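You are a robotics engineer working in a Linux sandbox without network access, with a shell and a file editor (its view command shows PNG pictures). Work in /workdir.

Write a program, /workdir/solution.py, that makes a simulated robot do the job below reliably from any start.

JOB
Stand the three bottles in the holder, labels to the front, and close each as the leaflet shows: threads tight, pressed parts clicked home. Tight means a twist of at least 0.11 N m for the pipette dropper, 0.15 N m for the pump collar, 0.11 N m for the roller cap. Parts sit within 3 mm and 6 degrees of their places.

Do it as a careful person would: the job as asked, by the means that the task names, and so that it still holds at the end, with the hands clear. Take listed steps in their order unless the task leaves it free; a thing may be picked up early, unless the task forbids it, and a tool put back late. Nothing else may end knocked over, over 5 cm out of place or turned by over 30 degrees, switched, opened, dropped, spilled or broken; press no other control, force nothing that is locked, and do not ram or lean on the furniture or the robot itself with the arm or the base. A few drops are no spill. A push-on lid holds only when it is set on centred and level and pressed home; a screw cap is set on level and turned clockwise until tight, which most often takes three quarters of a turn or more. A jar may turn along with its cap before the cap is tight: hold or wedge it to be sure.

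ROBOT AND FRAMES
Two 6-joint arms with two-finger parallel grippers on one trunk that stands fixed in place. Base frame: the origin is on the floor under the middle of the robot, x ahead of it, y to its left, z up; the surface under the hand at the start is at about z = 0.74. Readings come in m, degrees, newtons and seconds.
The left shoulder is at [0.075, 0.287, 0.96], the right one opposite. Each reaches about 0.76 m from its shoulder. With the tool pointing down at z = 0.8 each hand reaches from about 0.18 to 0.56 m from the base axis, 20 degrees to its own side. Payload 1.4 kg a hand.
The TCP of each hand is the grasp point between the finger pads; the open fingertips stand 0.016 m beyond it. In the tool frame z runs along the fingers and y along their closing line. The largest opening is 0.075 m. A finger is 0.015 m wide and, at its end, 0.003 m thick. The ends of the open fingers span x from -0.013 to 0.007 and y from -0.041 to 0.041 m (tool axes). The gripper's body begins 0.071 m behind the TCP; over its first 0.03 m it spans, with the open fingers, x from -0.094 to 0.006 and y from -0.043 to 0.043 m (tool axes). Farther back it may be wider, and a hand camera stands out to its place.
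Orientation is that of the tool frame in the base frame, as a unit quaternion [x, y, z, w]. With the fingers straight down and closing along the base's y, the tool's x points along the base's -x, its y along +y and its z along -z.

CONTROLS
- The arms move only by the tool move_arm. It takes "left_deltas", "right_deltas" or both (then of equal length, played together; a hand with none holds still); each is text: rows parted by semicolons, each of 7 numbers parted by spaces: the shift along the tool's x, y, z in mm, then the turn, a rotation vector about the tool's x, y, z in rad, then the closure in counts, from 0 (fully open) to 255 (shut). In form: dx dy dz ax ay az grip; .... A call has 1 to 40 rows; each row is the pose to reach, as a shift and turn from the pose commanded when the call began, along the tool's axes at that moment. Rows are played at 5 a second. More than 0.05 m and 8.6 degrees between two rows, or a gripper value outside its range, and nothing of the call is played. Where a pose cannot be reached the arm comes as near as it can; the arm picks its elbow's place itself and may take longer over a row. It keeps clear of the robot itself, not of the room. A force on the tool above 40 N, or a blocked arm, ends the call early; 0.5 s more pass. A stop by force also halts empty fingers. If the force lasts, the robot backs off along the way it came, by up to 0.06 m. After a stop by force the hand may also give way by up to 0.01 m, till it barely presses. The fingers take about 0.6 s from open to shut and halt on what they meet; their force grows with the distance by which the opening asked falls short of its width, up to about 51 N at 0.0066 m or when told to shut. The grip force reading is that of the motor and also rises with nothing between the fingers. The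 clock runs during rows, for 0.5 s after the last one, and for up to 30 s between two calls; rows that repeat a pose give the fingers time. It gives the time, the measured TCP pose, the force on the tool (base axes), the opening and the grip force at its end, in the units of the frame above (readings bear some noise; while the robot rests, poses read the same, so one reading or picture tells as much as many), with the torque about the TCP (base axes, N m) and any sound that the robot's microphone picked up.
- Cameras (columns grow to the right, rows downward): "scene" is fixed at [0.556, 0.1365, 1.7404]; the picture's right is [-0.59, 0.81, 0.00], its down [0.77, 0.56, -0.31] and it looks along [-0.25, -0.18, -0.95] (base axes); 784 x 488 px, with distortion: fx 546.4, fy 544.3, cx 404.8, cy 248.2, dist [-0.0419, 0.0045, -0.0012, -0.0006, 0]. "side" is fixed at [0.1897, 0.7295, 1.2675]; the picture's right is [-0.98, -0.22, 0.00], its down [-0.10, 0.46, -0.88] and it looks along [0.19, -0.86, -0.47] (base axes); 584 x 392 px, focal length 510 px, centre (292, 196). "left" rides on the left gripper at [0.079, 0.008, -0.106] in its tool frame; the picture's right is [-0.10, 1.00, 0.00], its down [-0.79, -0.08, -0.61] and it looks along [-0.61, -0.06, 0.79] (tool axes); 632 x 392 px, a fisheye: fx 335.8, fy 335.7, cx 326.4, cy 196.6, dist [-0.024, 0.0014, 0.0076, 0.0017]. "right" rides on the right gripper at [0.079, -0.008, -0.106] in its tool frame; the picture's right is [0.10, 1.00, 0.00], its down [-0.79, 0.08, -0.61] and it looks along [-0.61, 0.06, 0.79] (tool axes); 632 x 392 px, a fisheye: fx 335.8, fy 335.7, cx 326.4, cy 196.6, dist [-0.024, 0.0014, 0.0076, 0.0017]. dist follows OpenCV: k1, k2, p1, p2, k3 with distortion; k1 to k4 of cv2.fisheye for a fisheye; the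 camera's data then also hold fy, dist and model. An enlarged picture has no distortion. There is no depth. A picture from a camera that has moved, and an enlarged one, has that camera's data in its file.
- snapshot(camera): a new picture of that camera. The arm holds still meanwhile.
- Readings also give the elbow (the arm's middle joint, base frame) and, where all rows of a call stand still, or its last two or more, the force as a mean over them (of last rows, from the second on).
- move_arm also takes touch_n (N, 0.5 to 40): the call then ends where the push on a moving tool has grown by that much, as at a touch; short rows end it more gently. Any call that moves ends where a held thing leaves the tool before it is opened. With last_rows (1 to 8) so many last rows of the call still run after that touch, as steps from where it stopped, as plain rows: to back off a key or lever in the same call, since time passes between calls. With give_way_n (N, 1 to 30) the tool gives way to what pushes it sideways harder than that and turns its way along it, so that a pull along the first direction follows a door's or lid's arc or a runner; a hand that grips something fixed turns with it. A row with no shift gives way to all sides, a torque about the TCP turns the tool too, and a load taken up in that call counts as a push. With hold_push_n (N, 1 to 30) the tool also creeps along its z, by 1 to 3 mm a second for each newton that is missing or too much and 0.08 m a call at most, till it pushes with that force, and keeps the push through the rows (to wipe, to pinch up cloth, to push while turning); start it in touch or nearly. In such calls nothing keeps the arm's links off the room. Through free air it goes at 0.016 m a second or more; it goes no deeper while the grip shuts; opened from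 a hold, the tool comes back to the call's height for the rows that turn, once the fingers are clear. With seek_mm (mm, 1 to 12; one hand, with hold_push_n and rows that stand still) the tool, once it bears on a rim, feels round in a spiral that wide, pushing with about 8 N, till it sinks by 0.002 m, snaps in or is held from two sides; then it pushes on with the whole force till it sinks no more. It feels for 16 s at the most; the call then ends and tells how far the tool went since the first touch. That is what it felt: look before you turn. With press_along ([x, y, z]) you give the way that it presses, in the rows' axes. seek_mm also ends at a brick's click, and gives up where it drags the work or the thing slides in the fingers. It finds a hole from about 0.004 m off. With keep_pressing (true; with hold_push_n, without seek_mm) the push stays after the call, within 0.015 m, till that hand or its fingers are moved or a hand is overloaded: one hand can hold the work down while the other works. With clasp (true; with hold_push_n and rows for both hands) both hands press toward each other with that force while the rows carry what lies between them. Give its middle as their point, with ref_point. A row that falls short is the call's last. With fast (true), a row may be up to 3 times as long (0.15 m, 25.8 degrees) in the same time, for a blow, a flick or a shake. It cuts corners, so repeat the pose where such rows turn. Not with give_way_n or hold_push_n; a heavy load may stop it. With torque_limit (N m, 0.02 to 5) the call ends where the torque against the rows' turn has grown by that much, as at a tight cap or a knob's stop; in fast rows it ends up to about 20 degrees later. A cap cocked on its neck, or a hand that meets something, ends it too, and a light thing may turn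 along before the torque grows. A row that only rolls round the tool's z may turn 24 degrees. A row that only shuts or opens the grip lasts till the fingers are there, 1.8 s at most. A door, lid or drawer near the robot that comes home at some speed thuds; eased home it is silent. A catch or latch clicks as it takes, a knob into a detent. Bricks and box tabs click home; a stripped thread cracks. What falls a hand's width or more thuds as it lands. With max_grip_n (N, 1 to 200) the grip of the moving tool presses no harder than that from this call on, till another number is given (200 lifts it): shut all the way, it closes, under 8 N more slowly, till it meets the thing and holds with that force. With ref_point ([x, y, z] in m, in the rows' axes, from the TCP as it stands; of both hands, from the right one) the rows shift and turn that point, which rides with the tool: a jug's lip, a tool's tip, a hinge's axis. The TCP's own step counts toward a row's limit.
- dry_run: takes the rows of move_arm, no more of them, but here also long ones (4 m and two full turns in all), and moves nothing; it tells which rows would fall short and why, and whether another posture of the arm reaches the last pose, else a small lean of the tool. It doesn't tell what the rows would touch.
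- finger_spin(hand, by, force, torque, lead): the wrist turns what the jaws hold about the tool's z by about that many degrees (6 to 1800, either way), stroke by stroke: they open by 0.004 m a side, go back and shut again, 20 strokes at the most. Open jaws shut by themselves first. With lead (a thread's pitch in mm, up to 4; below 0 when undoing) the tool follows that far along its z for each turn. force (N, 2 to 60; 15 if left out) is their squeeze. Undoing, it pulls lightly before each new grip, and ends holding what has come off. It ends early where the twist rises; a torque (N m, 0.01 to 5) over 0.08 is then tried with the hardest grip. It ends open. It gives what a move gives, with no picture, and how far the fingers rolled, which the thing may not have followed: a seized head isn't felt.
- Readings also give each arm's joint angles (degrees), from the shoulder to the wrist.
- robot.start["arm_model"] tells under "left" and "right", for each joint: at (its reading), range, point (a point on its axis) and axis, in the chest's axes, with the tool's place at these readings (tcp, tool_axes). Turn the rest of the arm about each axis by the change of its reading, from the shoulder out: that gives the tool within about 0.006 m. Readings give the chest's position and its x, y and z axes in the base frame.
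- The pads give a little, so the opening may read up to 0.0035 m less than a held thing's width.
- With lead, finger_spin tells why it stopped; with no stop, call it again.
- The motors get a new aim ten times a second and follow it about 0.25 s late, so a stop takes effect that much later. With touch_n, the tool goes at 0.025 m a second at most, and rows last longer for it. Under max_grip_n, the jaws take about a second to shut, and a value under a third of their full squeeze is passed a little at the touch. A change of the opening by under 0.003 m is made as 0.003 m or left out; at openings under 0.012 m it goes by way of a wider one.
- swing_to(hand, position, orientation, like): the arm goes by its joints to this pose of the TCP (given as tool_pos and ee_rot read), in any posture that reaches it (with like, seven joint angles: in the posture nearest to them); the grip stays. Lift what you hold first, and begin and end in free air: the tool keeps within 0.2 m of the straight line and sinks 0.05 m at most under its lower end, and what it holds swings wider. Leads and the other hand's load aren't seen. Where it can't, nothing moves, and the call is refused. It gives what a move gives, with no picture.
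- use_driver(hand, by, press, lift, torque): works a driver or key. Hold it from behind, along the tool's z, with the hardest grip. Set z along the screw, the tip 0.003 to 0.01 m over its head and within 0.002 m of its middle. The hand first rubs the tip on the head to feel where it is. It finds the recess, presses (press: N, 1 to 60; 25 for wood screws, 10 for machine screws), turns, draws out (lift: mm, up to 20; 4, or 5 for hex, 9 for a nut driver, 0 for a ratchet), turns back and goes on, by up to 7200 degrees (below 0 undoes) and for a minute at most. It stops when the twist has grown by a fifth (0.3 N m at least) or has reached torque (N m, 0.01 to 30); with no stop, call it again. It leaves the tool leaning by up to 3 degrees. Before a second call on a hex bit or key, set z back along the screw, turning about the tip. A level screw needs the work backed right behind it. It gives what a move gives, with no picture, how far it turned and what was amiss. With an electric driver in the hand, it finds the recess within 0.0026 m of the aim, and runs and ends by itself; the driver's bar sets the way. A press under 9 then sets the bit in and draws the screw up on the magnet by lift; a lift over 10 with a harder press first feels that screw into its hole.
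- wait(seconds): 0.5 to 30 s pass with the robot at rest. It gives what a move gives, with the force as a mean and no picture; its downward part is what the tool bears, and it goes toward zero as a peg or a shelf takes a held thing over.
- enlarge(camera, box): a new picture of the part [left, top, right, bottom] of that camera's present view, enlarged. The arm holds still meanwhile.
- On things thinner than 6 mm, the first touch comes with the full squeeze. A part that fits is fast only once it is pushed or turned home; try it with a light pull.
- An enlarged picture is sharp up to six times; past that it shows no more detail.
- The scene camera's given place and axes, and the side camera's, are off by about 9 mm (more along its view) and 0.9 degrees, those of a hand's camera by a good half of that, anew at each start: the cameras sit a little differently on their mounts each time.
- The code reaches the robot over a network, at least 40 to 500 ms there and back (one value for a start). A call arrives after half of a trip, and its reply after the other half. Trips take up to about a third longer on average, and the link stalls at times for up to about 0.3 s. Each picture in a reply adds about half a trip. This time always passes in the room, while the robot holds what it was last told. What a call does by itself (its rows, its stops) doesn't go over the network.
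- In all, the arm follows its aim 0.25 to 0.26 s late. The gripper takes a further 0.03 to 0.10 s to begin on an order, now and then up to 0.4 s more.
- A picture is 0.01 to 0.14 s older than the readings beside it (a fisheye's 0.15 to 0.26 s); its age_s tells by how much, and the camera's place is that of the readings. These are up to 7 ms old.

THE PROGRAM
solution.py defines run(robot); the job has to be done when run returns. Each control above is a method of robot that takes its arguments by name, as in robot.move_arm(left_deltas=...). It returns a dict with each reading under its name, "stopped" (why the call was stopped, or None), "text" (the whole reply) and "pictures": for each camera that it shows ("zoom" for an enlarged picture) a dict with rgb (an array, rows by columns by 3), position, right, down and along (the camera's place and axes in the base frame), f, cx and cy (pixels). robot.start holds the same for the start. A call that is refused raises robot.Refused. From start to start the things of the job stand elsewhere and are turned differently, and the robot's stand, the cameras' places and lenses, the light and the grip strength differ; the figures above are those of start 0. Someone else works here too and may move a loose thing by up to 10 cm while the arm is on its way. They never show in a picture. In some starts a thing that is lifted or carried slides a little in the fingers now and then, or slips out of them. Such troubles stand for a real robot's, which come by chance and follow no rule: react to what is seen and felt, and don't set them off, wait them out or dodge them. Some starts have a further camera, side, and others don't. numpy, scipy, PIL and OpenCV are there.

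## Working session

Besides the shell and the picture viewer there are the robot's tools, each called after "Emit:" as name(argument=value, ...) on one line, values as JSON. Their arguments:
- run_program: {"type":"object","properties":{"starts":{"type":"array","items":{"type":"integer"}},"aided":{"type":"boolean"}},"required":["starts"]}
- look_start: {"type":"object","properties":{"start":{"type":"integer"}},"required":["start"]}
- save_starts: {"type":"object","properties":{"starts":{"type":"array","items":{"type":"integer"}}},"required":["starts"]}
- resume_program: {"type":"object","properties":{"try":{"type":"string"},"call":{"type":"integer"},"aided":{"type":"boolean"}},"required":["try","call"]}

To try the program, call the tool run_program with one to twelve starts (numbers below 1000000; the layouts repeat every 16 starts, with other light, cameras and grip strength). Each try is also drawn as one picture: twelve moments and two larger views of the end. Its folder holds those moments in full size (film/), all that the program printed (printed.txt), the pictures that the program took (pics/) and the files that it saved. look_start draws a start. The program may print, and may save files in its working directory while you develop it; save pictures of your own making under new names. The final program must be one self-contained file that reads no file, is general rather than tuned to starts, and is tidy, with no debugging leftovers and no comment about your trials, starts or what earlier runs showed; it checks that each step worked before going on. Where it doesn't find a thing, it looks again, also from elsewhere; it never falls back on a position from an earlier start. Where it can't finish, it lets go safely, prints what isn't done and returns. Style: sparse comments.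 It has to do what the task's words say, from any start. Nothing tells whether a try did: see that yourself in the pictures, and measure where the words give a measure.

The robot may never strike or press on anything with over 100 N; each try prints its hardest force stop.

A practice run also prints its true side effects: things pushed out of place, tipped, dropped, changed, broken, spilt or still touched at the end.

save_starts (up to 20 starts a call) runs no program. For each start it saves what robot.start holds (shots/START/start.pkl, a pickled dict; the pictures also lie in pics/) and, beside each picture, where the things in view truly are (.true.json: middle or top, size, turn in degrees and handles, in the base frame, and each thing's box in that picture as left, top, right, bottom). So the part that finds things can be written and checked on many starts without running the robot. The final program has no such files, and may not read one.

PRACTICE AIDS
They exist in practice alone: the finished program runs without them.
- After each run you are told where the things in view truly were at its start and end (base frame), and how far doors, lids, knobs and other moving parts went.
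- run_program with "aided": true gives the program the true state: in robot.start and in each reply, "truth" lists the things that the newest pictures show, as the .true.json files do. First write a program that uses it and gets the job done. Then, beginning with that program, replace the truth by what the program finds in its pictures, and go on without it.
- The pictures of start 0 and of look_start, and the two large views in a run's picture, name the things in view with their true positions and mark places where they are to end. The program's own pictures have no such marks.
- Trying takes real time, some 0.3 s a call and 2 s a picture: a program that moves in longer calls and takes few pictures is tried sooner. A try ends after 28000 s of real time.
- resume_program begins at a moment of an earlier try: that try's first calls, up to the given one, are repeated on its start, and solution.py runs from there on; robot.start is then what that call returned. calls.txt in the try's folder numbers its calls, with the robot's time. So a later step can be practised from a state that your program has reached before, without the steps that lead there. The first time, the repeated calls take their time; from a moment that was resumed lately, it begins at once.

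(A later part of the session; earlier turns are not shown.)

```bash
cd /workdir; ls; wc -l src/*.py; cat exp/m3.py; cat tools/build.py; ls runs | tail -15
```

```text
exp
pics
runs
shots
solution.py
src
start0
tools
v
   185 src/a_base.py
   183 src/b_shapes.py
   192 src/c_vision.py
   184 src/d_belief.py
   199 src/e_things.py
   175 src/f_arm.py
   249 src/g_plan.py
   150 src/h_cell.py
   375 src/i_find.py
   379 src/j_hands.py
   155 src/k_job.py
  2426 total
class Enough(Exception): pass
_attempt=attempt
def attempt(cell,step,*a):
    t=_attempt(cell,step,*a)
    if t:
        DBG['troubles']=DBG.get('troubles',0)+1;print('[%d]'%DBG['calls'],t)
        if DBG['troubles']>=MAXTROUBLE: raise Enough()
    return t
def run(robot):
    c=begin(robot);DBG['keep']=KEEP
    P={n:18 for n in(*BOTTLES,*CLOSURES) if ONLY is None or n in ONLY};tr={}
    todo=[('survey',lambda:attempt(c,survey))]*(not RESUME)+[('work',lambda:work(c,P,tr)),('inspect',lambda:attempt(c,inspect)),('work2',lambda:work(c,P,tr))]
    steps(c,*todo,('park',lambda:[c.park(a) for a in c.arms]))
    print('not home',[n for n in P if not c.things[n].home],'t=%.0f'%DBG.get('clock',0))
KEEP=True
ONLY=None
MAXTROUBLE=8
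import sys,re
# build.py [final] files...  -> solution.py
a=sys.argv[1:]
final=a[0]=='final'
if final: a=a[1:]
txt='\n\n'.join(open(f).read() for f in a)
if final:
    txt='\n'.join(l for l in txt.split('\n') if not l.rstrip().endswith('#D'))
    txt=re.sub(r'\n{4,}','\n\n\n',txt)
open('/workdir/solution.py','w').write(txt)
compile(txt,'solution.py','exec')
035_start31
035_start33
035_start34
036_start47
036_start66
036_start67
036_start71
036_start72
036_start79
037_start64
037_start65
037_start70
037_start74
037_start82
037_start95
```

```bash
cd /workdir; python3 tools/build.py final src/*.py; wc solution.py; grep -n "DBG\|#D\|truth\|open(\|pickle\|imwrite" solution.py | head; grep -n "#D" src/*.py | cut -c1-200; cat src/k_job.py
```

```text
  2400  14515 111051 solution.py
src/a_base.py:11:import pickle, time, os  #D
src/a_base.py:19:DBG = dict(text=[], pics=[], reads=[], calls=0, npic=0, draw=[])  #D
src/a_base.py:20:def dbg(*a):  #D
src/a_base.py:21:    np.set_printoptions(precision=2, suppress=True, linewidth=200)  #D
src/a_base.py:22:    with open('log.txt', 'a') as f: print('[%d]' % DBG['calls'], *[('%.3f' % x if isinstance(x, (float, np.floating)) else x) for x in a], file=f)  #D
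src/a_base.py:23:def dump(kind, x):  #D
src/a_base.py:24:    with open('log.pkl', 'ab') as f: pickle.dump((kind, DBG['calls'], x), f)  #D
src/d_belief.py:171:        self.note = ('  fit', getattr(frame, 'name', 'fingers'), 'SLIP' * bool(slips), 'sup %.2f weak %.2f n %d surprise %.1f' % (fit.support, fit.weakest, fit.count, self.surprise
src/d_belief.py:172:        self.drawn = [solid, fit.T, False, blockers]; DBG['draw'].append(self.drawn)  #D
src/d_belief.py:181:        self.drawn[2] = True; dbg(*self.note)  #D
src/f_arm.py:53:        self.squeeze = reply[self.side + "_finger_force"]  #D
src/f_arm.py:97:            dump('move', (self.side, np.array([r[0] for r in rows[first:first + 40]]), self.q, self.force, self.torque, self.width, options, reply['stopped']))  #D
src/f_arm.py:133:        dbg('  settle', joints, (self.q - q) / DEG)  #D
src/f_arm.py:173:            dbg('  STILL MOVING', (camera_pose(picture) - self.chain.fk(self.q) @ self.mount)[:3, 3])  #D
src/g_plan.py:199:    dbg('PLAN direct', part.name, best[0], 'here', here.min(), 'there', there.min())  #D
src/g_plan.py:214:    arm, hold, lean = ways[way]  #D
src/g_plan.py:215:    dbg('PLAN', part.name, cost, arm.side, 'h', hold.height, 'lean', round(lean / DEG), 'spin', round(SPINS[s] / DEG), 'bank', round(grasps[way, s].bank / DEG), 'via', via and (via[0
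src/g_plan.py:248:    dbg('STROKES', part.name, best[0], best[1].arm.side, np.array([best[1].lean, best[1].spin, best[2]]) / DEG)  #D
src/h_cell.py:95:        else: dbg('  NOT SEEN', thing.name, *getattr(best, 'note', ())[2:])  #D
src/i_find.py:208:    if guesses: dbg(' guesses', tilts, [(g[2].name, round(g[0], 2), np.round(g[1][:2]).tolist(), round(np.arccos(g[4][2, 2]) / DEG)) for g in guesses])  #D
src/i_find.py:215:        dbg(' rivals', [(g[0].name, round(s, 2), round(np.arccos(g[2][2, 2]) / DEG)) for g, s in zip(rivals, scores)])  #D
src/i_find.py:223:            dbg(' FOUND' if thing.known else ' GLIMPSED', thing.name, thing.centre(), thing.pose()[:3, 2], TRUTH(thing.name))  #D
src/i_find.py:239:    dbg('  label', bottle.name, {k: round(float(v), 3) for k, v in prints.items()})  #D
src/i_find.py:269:    dbg('LOOK', arm.side, place, [t.name for t in wanted if not t.known])  #D
src/j_hands.py:19:        dbg(' close in', miss, (apply(arm.tool.pose(), pad) - grasp.pad())[2], 'seen' * bool(seen))  #D
src/j_hands.py:41:        dbg(' gripped', arm.width, 'from', before, 'rows', rows, 'force', arm.squeeze)  #D
src/j_hands.py:73:        dbg(' hover', arm.tool.place() - goal, 'opening', opening, 'play', play)  #D
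src/j_hands.py:131:    dbg(' come over', seat.offset(part))  #D
src/j_hands.py:154:        dbg(' line up', landing(arm, seat)[:2], 'aim', aim[:2], 'gap', seat.offset(part)[2] - seat.entry, 'tilt', rotvec(inv(seat.pose(0, turn)) @ part.pose()) / DEG, TRUTH(part.nam
src/j_hands.py:177:    dbg(' swung in', seat.offset(arm.held), 'entry', seat.entry, arm.force, 'lag', (arm.aim - arm.q) / DEG)  #D
src/j_hands.py:204:    dbg(' turn', turns[costs.argmin()] / DEG, 'cost', costs.min(), 'rise', rises[costs.argmin()])  #D
src/j_hands.py:218:    MARK('over ' + part.name)  #D
src/j_hands.py:227:            dbg(' rubbed', seat.offset(part))  #D
src/j_hands.py:229:        dbg(' seen', seat.offset(part), TRUTH(part.name), TRUTH(seat.base.name))  #D
src/j_hands.py:240:        dbg(' resting', landed[:2], 'expected', expected[:2], 'size %.2f%%' % (100 * part.size.share))  #D
src/j_hands.py:254:        dbg(' sink', seat.offset(part), arm.force)  #D
src/j_hands.py:260:    dbg(' down', seat.offset(part), arm.force, TRUTH(part.name), TRUTH(seat.base.name))  #D
src/j_hands.py:280:            dbg(' press', force, arm.force, arm.tool.place() - arm.tool_at(goal)[:3, 3], cell.clicked)  #D
src/j_hands.py:298:    dbg(' left', part.name, part.local[:3, 3], rotvec(part.local) / DEG, TRUTH(part.name))  #D
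src/j_hands.py:324:    dbg(' put down', part.bottom() - floor, arm.force, TRUTH(part.name))  #D
src/j_hands.py:341:    dbg('  turn %.0f' % (rotvec(arm.tool.pose() @ inv(start))[2] / DEG), 'dz %.1f' % (arm.tool.place()[2] - start[2, 3]), arm.force, arm.torque, arm.width, TRUTH(part.name))  #D
src/j_hands.py:377:        dbg(' height', seat.offset(part), TRUTH(part.name))  #D
src/k_job.py:19:        MARK('held ' + grasp.part.name)  #D
src/k_job.py:98:        dbg('TROUBLE', trouble)  #D
src/k_job.py:123:        MARK(name)  #D
# ---------------------------------------------------------------- the job

def advance(cell, part):
    """Does the next step that the part needs."""
    seat = cell.seats[part.name]
    look_for_missed(cell)
    if part.name in CLOSURES and not part.known and part.last_seen is None:
        uncover(cell, part)
    for thing in (cell.holder, seat.base, part):
        find(cell, thing)
    if stands(part.pose()):
        find_label(cell, part)
    part.fastened &= part.parent is seat.base
    if part.name in SCREWED and seat.has(part):
        screw(cell, part, seat)
    elif not is_home(cell, part):
        grasp, spot = plan_leg(cell, part)
        pick(cell, grasp)
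        MARK('held ' + grasp.part.name)  #D
        if spot is not None:
            return put_down(cell, grasp.arm, spot)
        set_in(cell, grasp.arm, seat)
        if part.name in PRESSED and not grasp.hold.side:
            press(cell, grasp.arm, seat)
        leave_in(cell, grasp.arm, seat)
    if part.name in BOTTLES and seat.has(part):
        if len(part.faces) == 1:
            part.forget_label()
        find_label(cell, part)
    part.home = is_home(cell, part)
    if part.home:
        seat.assume_height(part, 0, 0.2)


def uncover(cell, part):
    """A part that hasn't shown yet may be under one that lies on its side; that one is set aside."""
    for other in cell.known():
        if other.loose() and not stands(other.pose()):
            part.last_seen = np.r_[other.centre()[:2], TABLE]
            cost, grasp, spot = plan_carry(cell, other, aside=True)
            if np.isfinite(cost):
                pick(cell, grasp)
                return put_down(cell, grasp.arm, spot)


def is_home(cell, part):
    seat = cell.seats[part.name]
    if part.name in PRESSED:
        return part.known and part.fastened and part.parent is seat.base
    return part.known and seat.has(part) and seat.offset(part)[2] < 3 and (part.fastened or part.name not in SCREWED)


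def recover(cell):
    """After a step that failed: puts down what a hand still holds, opens it and draws it up."""
    cell.call("wait", seconds=0.5)
    for arm in cell.arms:
        part = arm.held
        if part and arm.grasp.hold.width - 6 < arm.width < arm.grasp.width() + 4:
            seat = cell.seats[part.name]
            if norm(seat.offset(part)[:2]) < 4 and seat.offset(part)[2] < max(seat.caught, seat.entry - 2):
                leave_in(cell, arm, seat)
            elif not (part.name == "pump" and stands(part.pose()) and hang_in_rack(cell, arm)):
                put_down(cell, arm, safe_spot(cell, arm), anyhow=True)
        elif part:
            arm.grasp = None
            part.lose()
        if arm.opening < arm.width + 1:
            let_go(arm, min(WIDEST, max(arm.width + 13, 30)))
        arm.follow(arm.steps(arm.q, cell.lifted(arm, arm.q, TABLE + 140), 12))


def hang_in_rack(cell, arm):
    """The pump can't stand on its tube."""
    seat = Seat(cell.things["rack"], ON_RACK["pump"][0][:3, 3], *CLOSURES["pump"][2:])
    with suppress(Failed):
        set_in(cell, arm, seat)
        leave_in(cell, arm, seat)
    return not arm.held


def safe_spot(cell, arm):
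    part, hold = arm.held, arm.grasp.hold
    room, options = cell.room(part), []
    for spot in cell.spots(part, False) + [np.r_[part.centre()[:2] - [90, 0], TABLE]]:
        for turn in SPINS[free_turns(room, part, hold, spot)][::2]:
            T = rested(part, hold, spot, turn)
            options.append((posture_cost(arm, room, T @ inv(part.local), hold.opening, 25), T))
    if not options:
        raise Failed("there is no room to put the %s down" % part.name)
    return min(options, key=lambda option: option[0])[1]


def attempt(cell, step, *arguments):
    """Runs a step; if it fails, gets the hands free and returns the trouble."""
    try:
        step(cell, *arguments)
    except Failed as trouble:
        dbg('TROUBLE', trouble)  #D
        for _ in range(3):
            with suppress(Failed):
                recover(cell)
                break
        return trouble


def comes_after(name):
    """The parts that have to be home before this one goes on."""
    if name in BOTTLES:
        return []
    bottle, order = CLOSURES[name][0], list(CLOSURES)
    return [bottle] + [other for other in order[:order.index(name)] if CLOSURES[other][0] == bottle]


def work(cell, patience, troubles):
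    """Keeps doing the next step of the first part that isn't home and can go on. One that is stuck waits a step."""
    stuck = []
    while True:
        ready = [name for name in patience if patience[name] > 0 and not cell.things[name].home
                 and all(cell.things[other].home for other in comes_after(name))]
        if not ready:
            return
        name = min(ready, key=stuck.count)
        MARK(name)  #D
        trouble = attempt(cell, advance, cell.things[name])
        patience[name] -= np.inf if isinstance(trouble, Lost) else 2 if trouble else 1
        stuck = stuck + [name] * isinstance(trouble, Stuck) if trouble else []
        if trouble:
            troubles[name] = trouble


def inspect(cell):
    """Looks once more at the bottles and what tops them, from a second side where the first leaves a doubt."""
    tops = {bottle: cell.things[name] for name, (bottle, *_) in CLOSURES.items() if cell.things[name].home}
    unsure = list(tops.values())
    for turn, arm in ((turn, arm) for turn in (0, 0.8, -0.8) for arm in cell.arms):
        if unsure and lookout(cell, arm, raised(cell.holder.pose(), 70)[:3, 3], turn, 260, 28 * DEG):
            cell.look(arm, cell.holder.place(), 260, cell.holder)
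            unsure = [part for part in unsure if not (
                all(cell.look(arm, part.centre(), part.span + 60, part.parent, part)) and is_home(cell, part))]
    for part in unsure:
        part.lose()


def run(robot):
    cell = Cell(robot)
    patience, troubles = dict.fromkeys([*BOTTLES, *CLOSURES], 18), {}
    attempt(cell, survey)
    work(cell, patience, troubles)
    attempt(cell, inspect)
    work(cell, patience, troubles)
    for arm in cell.arms:
        attempt(cell, Cell.park, arm)
    for name in patience:
        if not cell.things[name].home:
            print("Not done: the %s (%s)." % (name, troubles.get(name, "it didn't get home")))
```

```bash
cd /workdir; cat src/j_hands.py
```

```text
# ---------------------------------------------------------------- handling

def check(cell, arm, part, span=1.0, *others):
    """Looks at a part that has to be there."""
    if not cell.look(arm, part.centre(), span * part.span, *others, part)[-1]:
        if part is not arm.held:
            part.lose()
        raise Failed("the %s isn't where it should be" % part.name)


def close_in(cell, grasp, slack=2.3):
    """Brings the open fingers round the part."""
    arm, part, hold = grasp.arm, grasp.part, grasp.hold
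    seen = True
    for attempt in range(14):
        pad, leeway = apply(inv(grasp.tool()), grasp.pad()), 1 + 0.07 * attempt
        miss = apply(inv(arm.tool.pose()), grasp.pad()) - pad
        level = abs((apply(arm.tool.pose(), pad) - grasp.pad())[2]) < hold.play * leeway
        dbg(' close in', miss, (apply(arm.tool.pose(), pad) - grasp.pad())[2], 'seen' * bool(seen))  #D
        there = level and np.abs(miss[:2]).max() < slack * leeway
        if there and seen:
            return
        if not there:
            if norm(miss) > 8:
                arm.follow(arm.line(grasp.tool(), 10))
                if (arm.tool.place() - grasp.tool()[:3, 3])[2] > 9 + 3 * (attempt == 0):
                    raise Failed("the fingers come down on something beside the %s" % part.name)
            arm.settle(arm.nudged(pad, grasp.pad(), WRIST_AND_SHOULDER), WRIST if level else WRIST_AND_SHOULDER)
        seen = there or norm(miss) > 8
        if seen:
            check(cell, arm, part)
    raise Failed("the fingers don't get round the %s" % grasp.part.name)


def grip(grasp):
    arm, hold = grasp.arm, grasp.hold
    aim = arm.aim_for(arm.q)
    for _ in range(3):
        before, rows = arm.width, 2 + max(1, int((arm.width - hold.width) / 5))
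        arm.play([aim] * rows, [0] * rows, max_grip_n=hold.squeeze)
        dbg(' gripped', arm.width, 'from', before, 'rows', rows, 'force', arm.squeeze)  #D
        if arm.width < hold.width + 0.5 or arm.width > before - 1:
            break
    if not hold.width - 4.5 < arm.width < grasp.width() + 2.5:
        raise Failed("the fingers missed the %s" % grasp.part.name)


def let_go(arm, opening):
    arm.play([arm.aim_for(arm.q)] * 3, [arm.opening, opening, opening])


def roomy(room, T, opening):
    """The tool's pose, shifted level by as little as gives the hand some room."""
    poses = [shifted(T, [x, y, 0]) for x in range(-12, 13, 6) for y in range(-12, 13, 6)]
    return max(poses, key=lambda P: min(9, room.clearance(P, opening)[0]) - 0.1 * norm(P - T))


def reach_for(cell, grasp):
    """Takes the hand over the part, as wide open as there is room for, and goes down once it is in line."""
    arm, part, room = grasp.arm, grasp.part, cell.room(grasp.part)
    play, opening = max((min(room.clearance(grasp.tool(), grasp.width() + extra)[0] + 2, extra / 2),
                         grasp.width() + extra) for extra in (9, 13, 19, 25))

    def hover():
        return cell.lifted(arm, arm.reach(grasp.tool()), part.top() + 14)

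    cell.make_way(arm)
    cell.travel(arm, arm.reach(roomy(room, arm.tool_at(hover()), opening)), opening)
    for attempt in range(5):
        check(cell, arm, part, 1.5, *[part.parent] * (part.parent is cell.seats[part.name].base))
        goal = arm.tool_at(hover())[:3, 3]
        miss = norm((arm.tool.place() - goal)[:2])
        dbg(' hover', arm.tool.place() - goal, 'opening', opening, 'play', play)  #D
        if miss < max(1.5, play - 3) + attempt / 2:
            break
        if miss > 4:
            arm.follow(arm.steps(arm.q, hover(), 8))
        if play < 8 or miss <= 4:
            arm.settle(arm.nudged(np.zeros(3), goal, WRIST_AND_SHOULDER), WRIST)
    close_in(cell, grasp)


def take_hold(cell, grasp):
    arm, part, height = grasp.arm, grasp.part, grasp.hold.height + 3 * (not grasp.hold.side)
    part.setbacks.append(grasp)
    reach_for(cell, grasp)
    grip(grasp)
    part.setbacks.pop()
    part.attach(arm.tool)
    arm.grasp = grasp
    if grasp.hold.side:
        part.rename_axes((bearing(np.cos(grasp.spin) * part.local[1, :3]) - np.pi / 2) * UP)
        part.forget_label()
    part.loosen(about(np.eye(4), [0, 0, height], doubt(1.0, 0.5, 2 + 1.5 * grasp.hold.side, 2)))
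    _, H, _ = cell.belief.relative(arm.tool, part)
    across = (part.local[:3, :3] @ adjoint(pose([0, 0, -height]))[:3] @ H)[1:2]
    cell.belief.assume(across, -apply(part.local, [0, 0, height])[1:2], [0.3])


def pick(cell, grasp):
    arm, part, lift = grasp.arm, grasp.part, lift_for(grasp.part)
    take_hold(cell, grasp)
    arm.follow(arm.line(raised(arm.tool.pose(), lift), 10))
    check(cell, arm, part)


def carry_to(cell, arm, T):
    """Takes the held part to a pose and tells whether it is seen there; it may slide on the way."""
    part = arm.held
    cell.travel(arm, arm.reach(T @ inv(part.local)))
    part.loosen(cell.slide(arm, 4) / 60)
    return cell.look(arm, part.centre(), part.span, part)[0]


def landing(arm, seat):
    """Where the held part would meet its base if only the shoulder moved, seen from the mouth."""
    lip = apply(arm.held.local, [0, 0, seat.lip])
    way = apply(arm.tool_at(arm.nudged(lip, seat.mouth(), [1])) - arm.tool_at(arm.q), lip)
    return apply(arm.tool.pose(), lip) + way - seat.mouth()


def come_over(cell, arm, seat, turn):
    """Brings the held part squarely over what stands up from its base."""
    part = arm.held
    for _ in range(3):
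        T = seat.pose(seat.clear + 10, turn)
        arm.follow(arm.line(T @ inv(part.local), 8))
        arm.settle(arm.nudged(part.local[:3, 3], T[:3, 3], WRIST_AND_SHOULDER), WRIST)
        if look_at_mouth(cell, arm, seat) and norm(seat.offset(part)[:2]) < 2.5:
            break
    dbg(' come over', seat.offset(part))  #D


def line_up(cell, arm, seat, turn, aim):
    """Holds the part over its seat so that the shoulder alone can swing it in, to a point beside the mouth's middle."""
    part, joints = arm.held, ALL_BUT_ENDS if arm.grasp.hold.side else WRIST
    reach = norm((part.place() - arm.chain.base)[:2])
    gap, per_mm = max(14, seat.clear - seat.entry + 8), SHOULDER_ONLY / reach
    if part.name == "cover" and reach < 375:
        # So near the shoulder the arc is too flat to get past the button, so it begins round that.
        gap = 11
        if seat.offset(part)[2] > seat.clear - 6:
            come_over(cell, arm, seat, turn)
    blind, square = 0, False
    for attempt in range(6):
        if not square:
            arm.follow(arm.line(arm.tool_at(arm.reach(seat.pose(seat.entry, turn) @ inv(part.local)) - gap * per_mm), 8))
        lacking = seat.entry + gap - seat.offset(part)[2]
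        if lacking > 7 and joints == WRIST:
            arm.follow(arm.steps(arm.q, arm.q - (lacking + 3) * per_mm, 5))
        q = arm.nudged(apply(part.local, [0, 0, seat.lip]), seat.mouth() + aim, sorted({1, *joints}))
        arm.settle(q - gap * per_mm, joints)
        blind = 0 if look_at_mouth(cell, arm, seat) else blind + 1
        dbg(' line up', landing(arm, seat)[:2], 'aim', aim[:2], 'gap', seat.offset(part)[2] - seat.entry, 'tilt', rotvec(inv(seat.pose(0, turn)) @ part.pose()) / DEG, TRUTH(part.name), TRUTH(seat.base.name))  #D
        if blind > 1 or (attempt and seat.offset(part)[2] < seat.entry - 2):
            raise Failed("the %s can't be lined up over its seat" % part.name)
        askew, leeway = rotvec(inv(seat.pose(0, turn)) @ part.pose()), 1 + 0.35 * attempt
        square = norm(askew[:2]) < 4.5 * DEG * leeway and abs(askew[2]) * seat.keyed < 1.4 * DEG * leeway
        if square and not blind and norm(landing(arm, seat) - aim) < seat.play * leeway:
            break


def look_at_mouth(cell, arm, seat):
    part = arm.held
    below = [seat.base] + [thing for thing in cell.known() if thing.parent is seat.base and seat.base is not cell.holder]
    *bases, seen = cell.look(arm, (seat.mouth() + part.centre()) / 2, 1.3 * part.span, *below, part)
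    return seen and any(bases)


def swing_in(arm, seat, depth):
    """Lowers the part by the shoulder while friction holds the other joints."""
    held = arm.aim_for(arm.q)
    lip = apply(arm.held.local, [0, 0, seat.lip])
    fall = arm.nudged(lip, seat.mouth() - depth * UP, [1])[1] - arm.q[1]
    ramp = np.linspace(LEAD[1], LEAD[1] + 0.2 * DEG + fall, 4 + int(abs(fall) / (0.8 * DEG)))
    arm.play([held + SHOULDER_ONLY * x for x in (*ramp, ramp[-1])])
    dbg(' swung in', seat.offset(arm.held), 'entry', seat.entry, arm.force, 'lag', (arm.aim - arm.q) / DEG)  #D


def rub(arm):
    """Rocks the wrist all ways while the part bears lightly on a bevel, so that it slides off it into the mouth."""
    middle = arm.aim_for(arm.q, 2) + SHOULDER_ONLY * LEAD[1]
    sizes = [3.0, 4.0, *np.linspace(4.5, 2, 9), 0, 0]
    arm.play([middle + size * FRICTION * [0, 0, 0, np.cos(2.6 * i), np.sin(2.6 * i), 0] for i, size in enumerate(sizes)],
             fast=True)
    arm.joints.forget(1.0, np.array([0, 1, 1, 0, 0, 1]))


def likeliest_mouth(misses):
    """Where the mouth is, from where it is seen, given the places at which the part came down on the rim."""
    grid = np.array([[x, y, 0] for x in np.linspace(-3, 3, 31) for y in np.linspace(-3, 3, 31)])
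    chance = np.exp(-0.5 * (grid ** 2).sum(1) / 0.9 ** 2)
    for miss in misses:
        chance *= 1 - 0.85 * np.exp(-0.5 * ((grid - miss)[:, :2] ** 2).sum(1) / 0.7 ** 2)
    return grid[chance.argmax()]


def choose_turn(cell, arm, seat, last=None):
    """The best turn of the held part about its axis at the seat, and the height at which it is let go."""
    turns = seat_turns(seat, arm.grasp.hold)
    costs, rises = seating_costs(arm, cell.room(arm.held), seat, arm.grasp.hold, arm.held.local, turns)
    if last:
        costs += 2 * np.abs(wrap(turns - last[0]))
    dbg(' turn', turns[costs.argmin()] / DEG, 'cost', costs.min(), 'rise', rises[costs.argmin()])  #D
    if not (last or np.isfinite(costs.min())):
        raise Failed("the %s can't go to its seat the way it is held" % arm.held.name)
    return (turns[costs.argmin()], rises[costs.argmin()]) if np.isfinite(costs.min()) else last


def set_in(cell, arm, seat):
    """Gets the held part into its seat. Where it lands on the rim, that tells how far off it is."""
    part, way = arm.held, choose_turn(cell, arm, seat)
    if not carry_to(cell, arm, seat.pose(seat.clear + 22, way[0])):
        raise Failed("the %s isn't seen in the fingers" % part.name)
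    if not cell.look(arm, seat.mouth(), 170, cell.holder, *[seat.base] * (seat.base is not cell.holder))[-1]:
        seat.base.lose()
        raise Failed("the %s isn't where it was" % seat.base.name)
    MARK('over ' + part.name)  #D
    cell.clicked, misses, swerve, blocked = False, [], np.zeros(3), 0
    while len(misses) + 4 * blocked < 8:
        turn, rise = way = choose_turn(cell, arm, seat, way)
        line_up(cell, arm, seat, turn, likeliest_mouth(misses) - swerve)
        expected = landing(arm, seat)
        swing_in(arm, seat, min(max(7, seat.entry - seat.caught + 4), seat.entry - rise + 1))
        if seat.offset(part)[2] > seat.caught - 1 and not cell.clicked:
            rub(arm)
            dbg(' rubbed', seat.offset(part))  #D
        look_at_mouth(cell, arm, seat)
        dbg(' seen', seat.offset(part), TRUTH(part.name), TRUTH(seat.base.name))  #D
        if cell.clicked or (seat.offset(part)[2] < seat.caught and norm(seat.offset(part)[:2]) < 7):
            return sink(arm, seat, turn, max(rise, seat.rest))
        if seat.offset(part)[2] > seat.entry + 4:
            blocked += 1
            continue
        if seat.offset(part)[2] > seat.caught:
            seat.assume_height(part, seat.entry - 0.3, 0.6)
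        landed = seat.pose()[:3, :3] @ (seat.offset(part) * [1, 1, 0])
        swerve += 0.5 * bool(misses) * (np.clip(landed - expected, -2, 2) - swerve)
        misses.append(landed)
        dbg(' resting', landed[:2], 'expected', expected[:2], 'size %.2f%%' % (100 * part.size.share))  #D
    if part.name in TWO_WAY and arm.grasp.hold.side:
        part.rename_axes([np.pi, 0, 0], part.middle)
    raise Failed("the %s doesn't go in" % part.name)


def sink(arm, seat, turn, rise):
    """Lowers the part along the seat's axis, a stretch at a time, until it is near a height."""
    part = arm.held
    while seat.offset(part)[2] > rise + 12:
        before = seat.offset(part)[2]
        arm.follow(arm.line(seat.pose(max(rise + 3, before - 20), turn) @ inv(part.local), 5))
        if seat.offset(part)[2] > before - 5:
            rub(arm)
        dbg(' sink', seat.offset(part), arm.force)  #D
        if seat.offset(part)[2] > before - 3:
            raise Failed("the %s sticks on its way in" % part.name)
    bear_down(arm, seat.offset(part)[2] - rise, 3.5 * (rise <= seat.rest), 2)
    if rise <= seat.rest and seat.offset(part)[2] > rise + 2.5:
        rub(arm)
    dbg(' down', seat.offset(part), arm.force, TRUTH(part.name), TRUTH(seat.base.name))  #D


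def bear_down(arm, way, force, rows):
    """Goes straight down by some way and then pushes."""
    path = arm.line(raised(arm.tool.pose(), -max(way, 0.1)), 5)
    goal = path[-1]
    aims = arm.led(path) if way > 4 or not force else []
    arm.play(aims + [arm.aim_for(goal, force)] * rows)
    return goal


def press(cell, arm, seat):
    """Gives the held part short pushes, each firmer than the last, until there is a click."""
    goal = bear_down(arm, seat.offset(arm.held)[2], 8, 2)
    with suppress(Failed):
        for force in (18, 25, 31, 37, 42, 47, 51):
            if cell.clicked:
                break
            arm.play([arm.aim_for(goal, f) for f in (14, force, force, 12, 6)], fast=True)
            dbg(' press', force, arm.force, arm.tool.place() - arm.tool_at(goal)[:3, 3], cell.clicked)  #D
        arm.play([arm.aim_for(goal)] * 2)
    if seat.offset(arm.held)[2] > seat.entry:
        raise Failed("the %s came out again" % arm.held.name)


def release(cell, arm, parent):
    grasp, part = arm.grasp, arm.held
    part.attach(parent)
    arm.grasp = None
    let_go(arm, grasp.hold.opening)
    return part


def withdraw(cell, arm, part):
    arm.follow(arm.steps(arm.q, cell.lifted(arm, arm.q, part.top() + 10), 10))
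    if in_sight(arm, part):
        check(cell, arm, part, 1.3, *[part.parent] * isinstance(part.parent, Thing))
    dbg(' left', part.name, part.local[:3, 3], rotvec(part.local) / DEG, TRUTH(part.name))  #D


def in_sight(arm, part):
    x, y, z = apply(inv(arm.camera.pose()), part.centre())
    return abs(y) < 0.62 * z and abs(x) < 1.2 * z


def leave_in(cell, arm, seat):
    side = arm.grasp.hold.side
    part = release(cell, arm, seat.base)
    part.fastened = cell.clicked and part.name in PRESSED
    if side:
        part.put(seat.base, seat.local @ pose([0, 0, seat.rest], rot_z(bearing(part.local[:3, 0]))), doubt(0.7, 2.5, 1.5, 2))
    part.loosen(doubt(0.5, 1.0, 1.0, 1.0))
    withdraw(cell, arm, part)


def put_down(cell, arm, T, anyhow=False):
    """Puts the held part down at a pose on a tray or the table."""
    part = arm.held
    carry_to(cell, arm, raised(T, 25))
    floor = TRAY_FLOOR if cell.in_tray(T[:3, 3]) else TABLE
    T = raised(T, floor - apply(T, part.hull)[:, 2].min())
    arm.follow(arm.line(raised(T, 6) @ inv(part.local), 8))
    bear_down(arm, part.place()[2] - T[2, 3] + 1, 3, 3)
    dbg(' put down', part.bottom() - floor, arm.force, TRUTH(part.name))  #D
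    if part.bottom() > floor + 9 and not anyhow:
        raise Failed("something keeps the %s from going down" % part.name)
    release(cell, arm, cell.belief.room)
    if stands(T):
        part.local = pose([*part.place()[:2], part.bottom()], rot_z(bearing(part.local[:3, 0])))
    part.loosen(cell.slip(part) / 4)
    withdraw(cell, arm, part)


def turn_by(arm, part, angle):
    """Turns the gripped closure clockwise along its thread with a light push, and reads the twist that this takes."""
    start, axis = arm.tool.pose(), part.place()
    angles = np.linspace(0, angle, int(abs(angle) / (13 * DEG)) + 2)[1:]
    path = [arm.reach(raised(turned(start, -a * UP, axis), -a * THREAD)) for a in angles]
    aims = arm.led(path, 3)
    arm.play(aims + aims[-1:], fast=True)
    dbg('  turn %.0f' % (rotvec(arm.tool.pose() @ inv(start))[2] / DEG), 'dz %.1f' % (arm.tool.place()[2] - start[2, 3]), arm.force, arm.torque, arm.width, TRUTH(part.name))  #D
    return arm.torque[2]


def stroke(arm, part, sweep, far, twists):
    """Turns the closure until it is well past tight or the sweep is used up, in small steps once the twist rises."""
    done, tight = 0.0, SCREWED[part.name]
    while done < sweep - DEG and not part.fastened:
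        rising = len(twists) > 1 and twists[-1] - min(twists) > 0.09
        angle = 8 * DEG if rising else min(sweep - done, sweep if far else sweep / (int(sweep / (55 * DEG)) + 1))
        twists.append(turn_by(arm, part, angle))
        done += angle
        excess = np.array(twists[-8:]) - min(twists) - tight
        part.fastened = excess[-1] > 0.1 or (excess > 0).sum() >= 4
    return done


def screw(cell, part, seat):
    """Screws a closure down stroke by stroke. The grip is so light that it slips before the thread can strip."""
    grasp, sweep = plan_strokes(cell, part, np.pi)
    arm, twists, bias = grasp.arm, [WRIST_FRICTION], np.zeros(6)
    reach_for(cell, grasp)
    if not seat.has(part):
        raise Failed("the %s isn't on its thread" % part.name)
    for _ in range(int(7 * np.pi / sweep)):
        grip(grasp)
        done = stroke(arm, part, sweep, seat.offset(part)[2] > 1.3 + sweep * THREAD, twists)
        let_go(arm, grasp.hold.opening)
        part.local = raised(part.local, -min(done * THREAD, max(0, seat.offset(part)[2])))
        part.loosen(doubt(0.3, 0.7, 0.7, 0))
        if part.fastened:
            break
        path = [arm.reach(grasp.tool(-a)) for a in np.linspace(done, 0, int(done / (20 * DEG)) + 2)[1:]]
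        arm.play([aim + bias for aim in arm.led(path + path[-1:] * 2)], fast=True)
        bias -= 0.7 * (arm.q - path[-1])
        check(cell, arm, part, 1.3, part.parent)
        dbg(' height', seat.offset(part), TRUTH(part.name))  #D
        close_in(cell, grasp, 4.0)
    withdraw(cell, arm, part)
```

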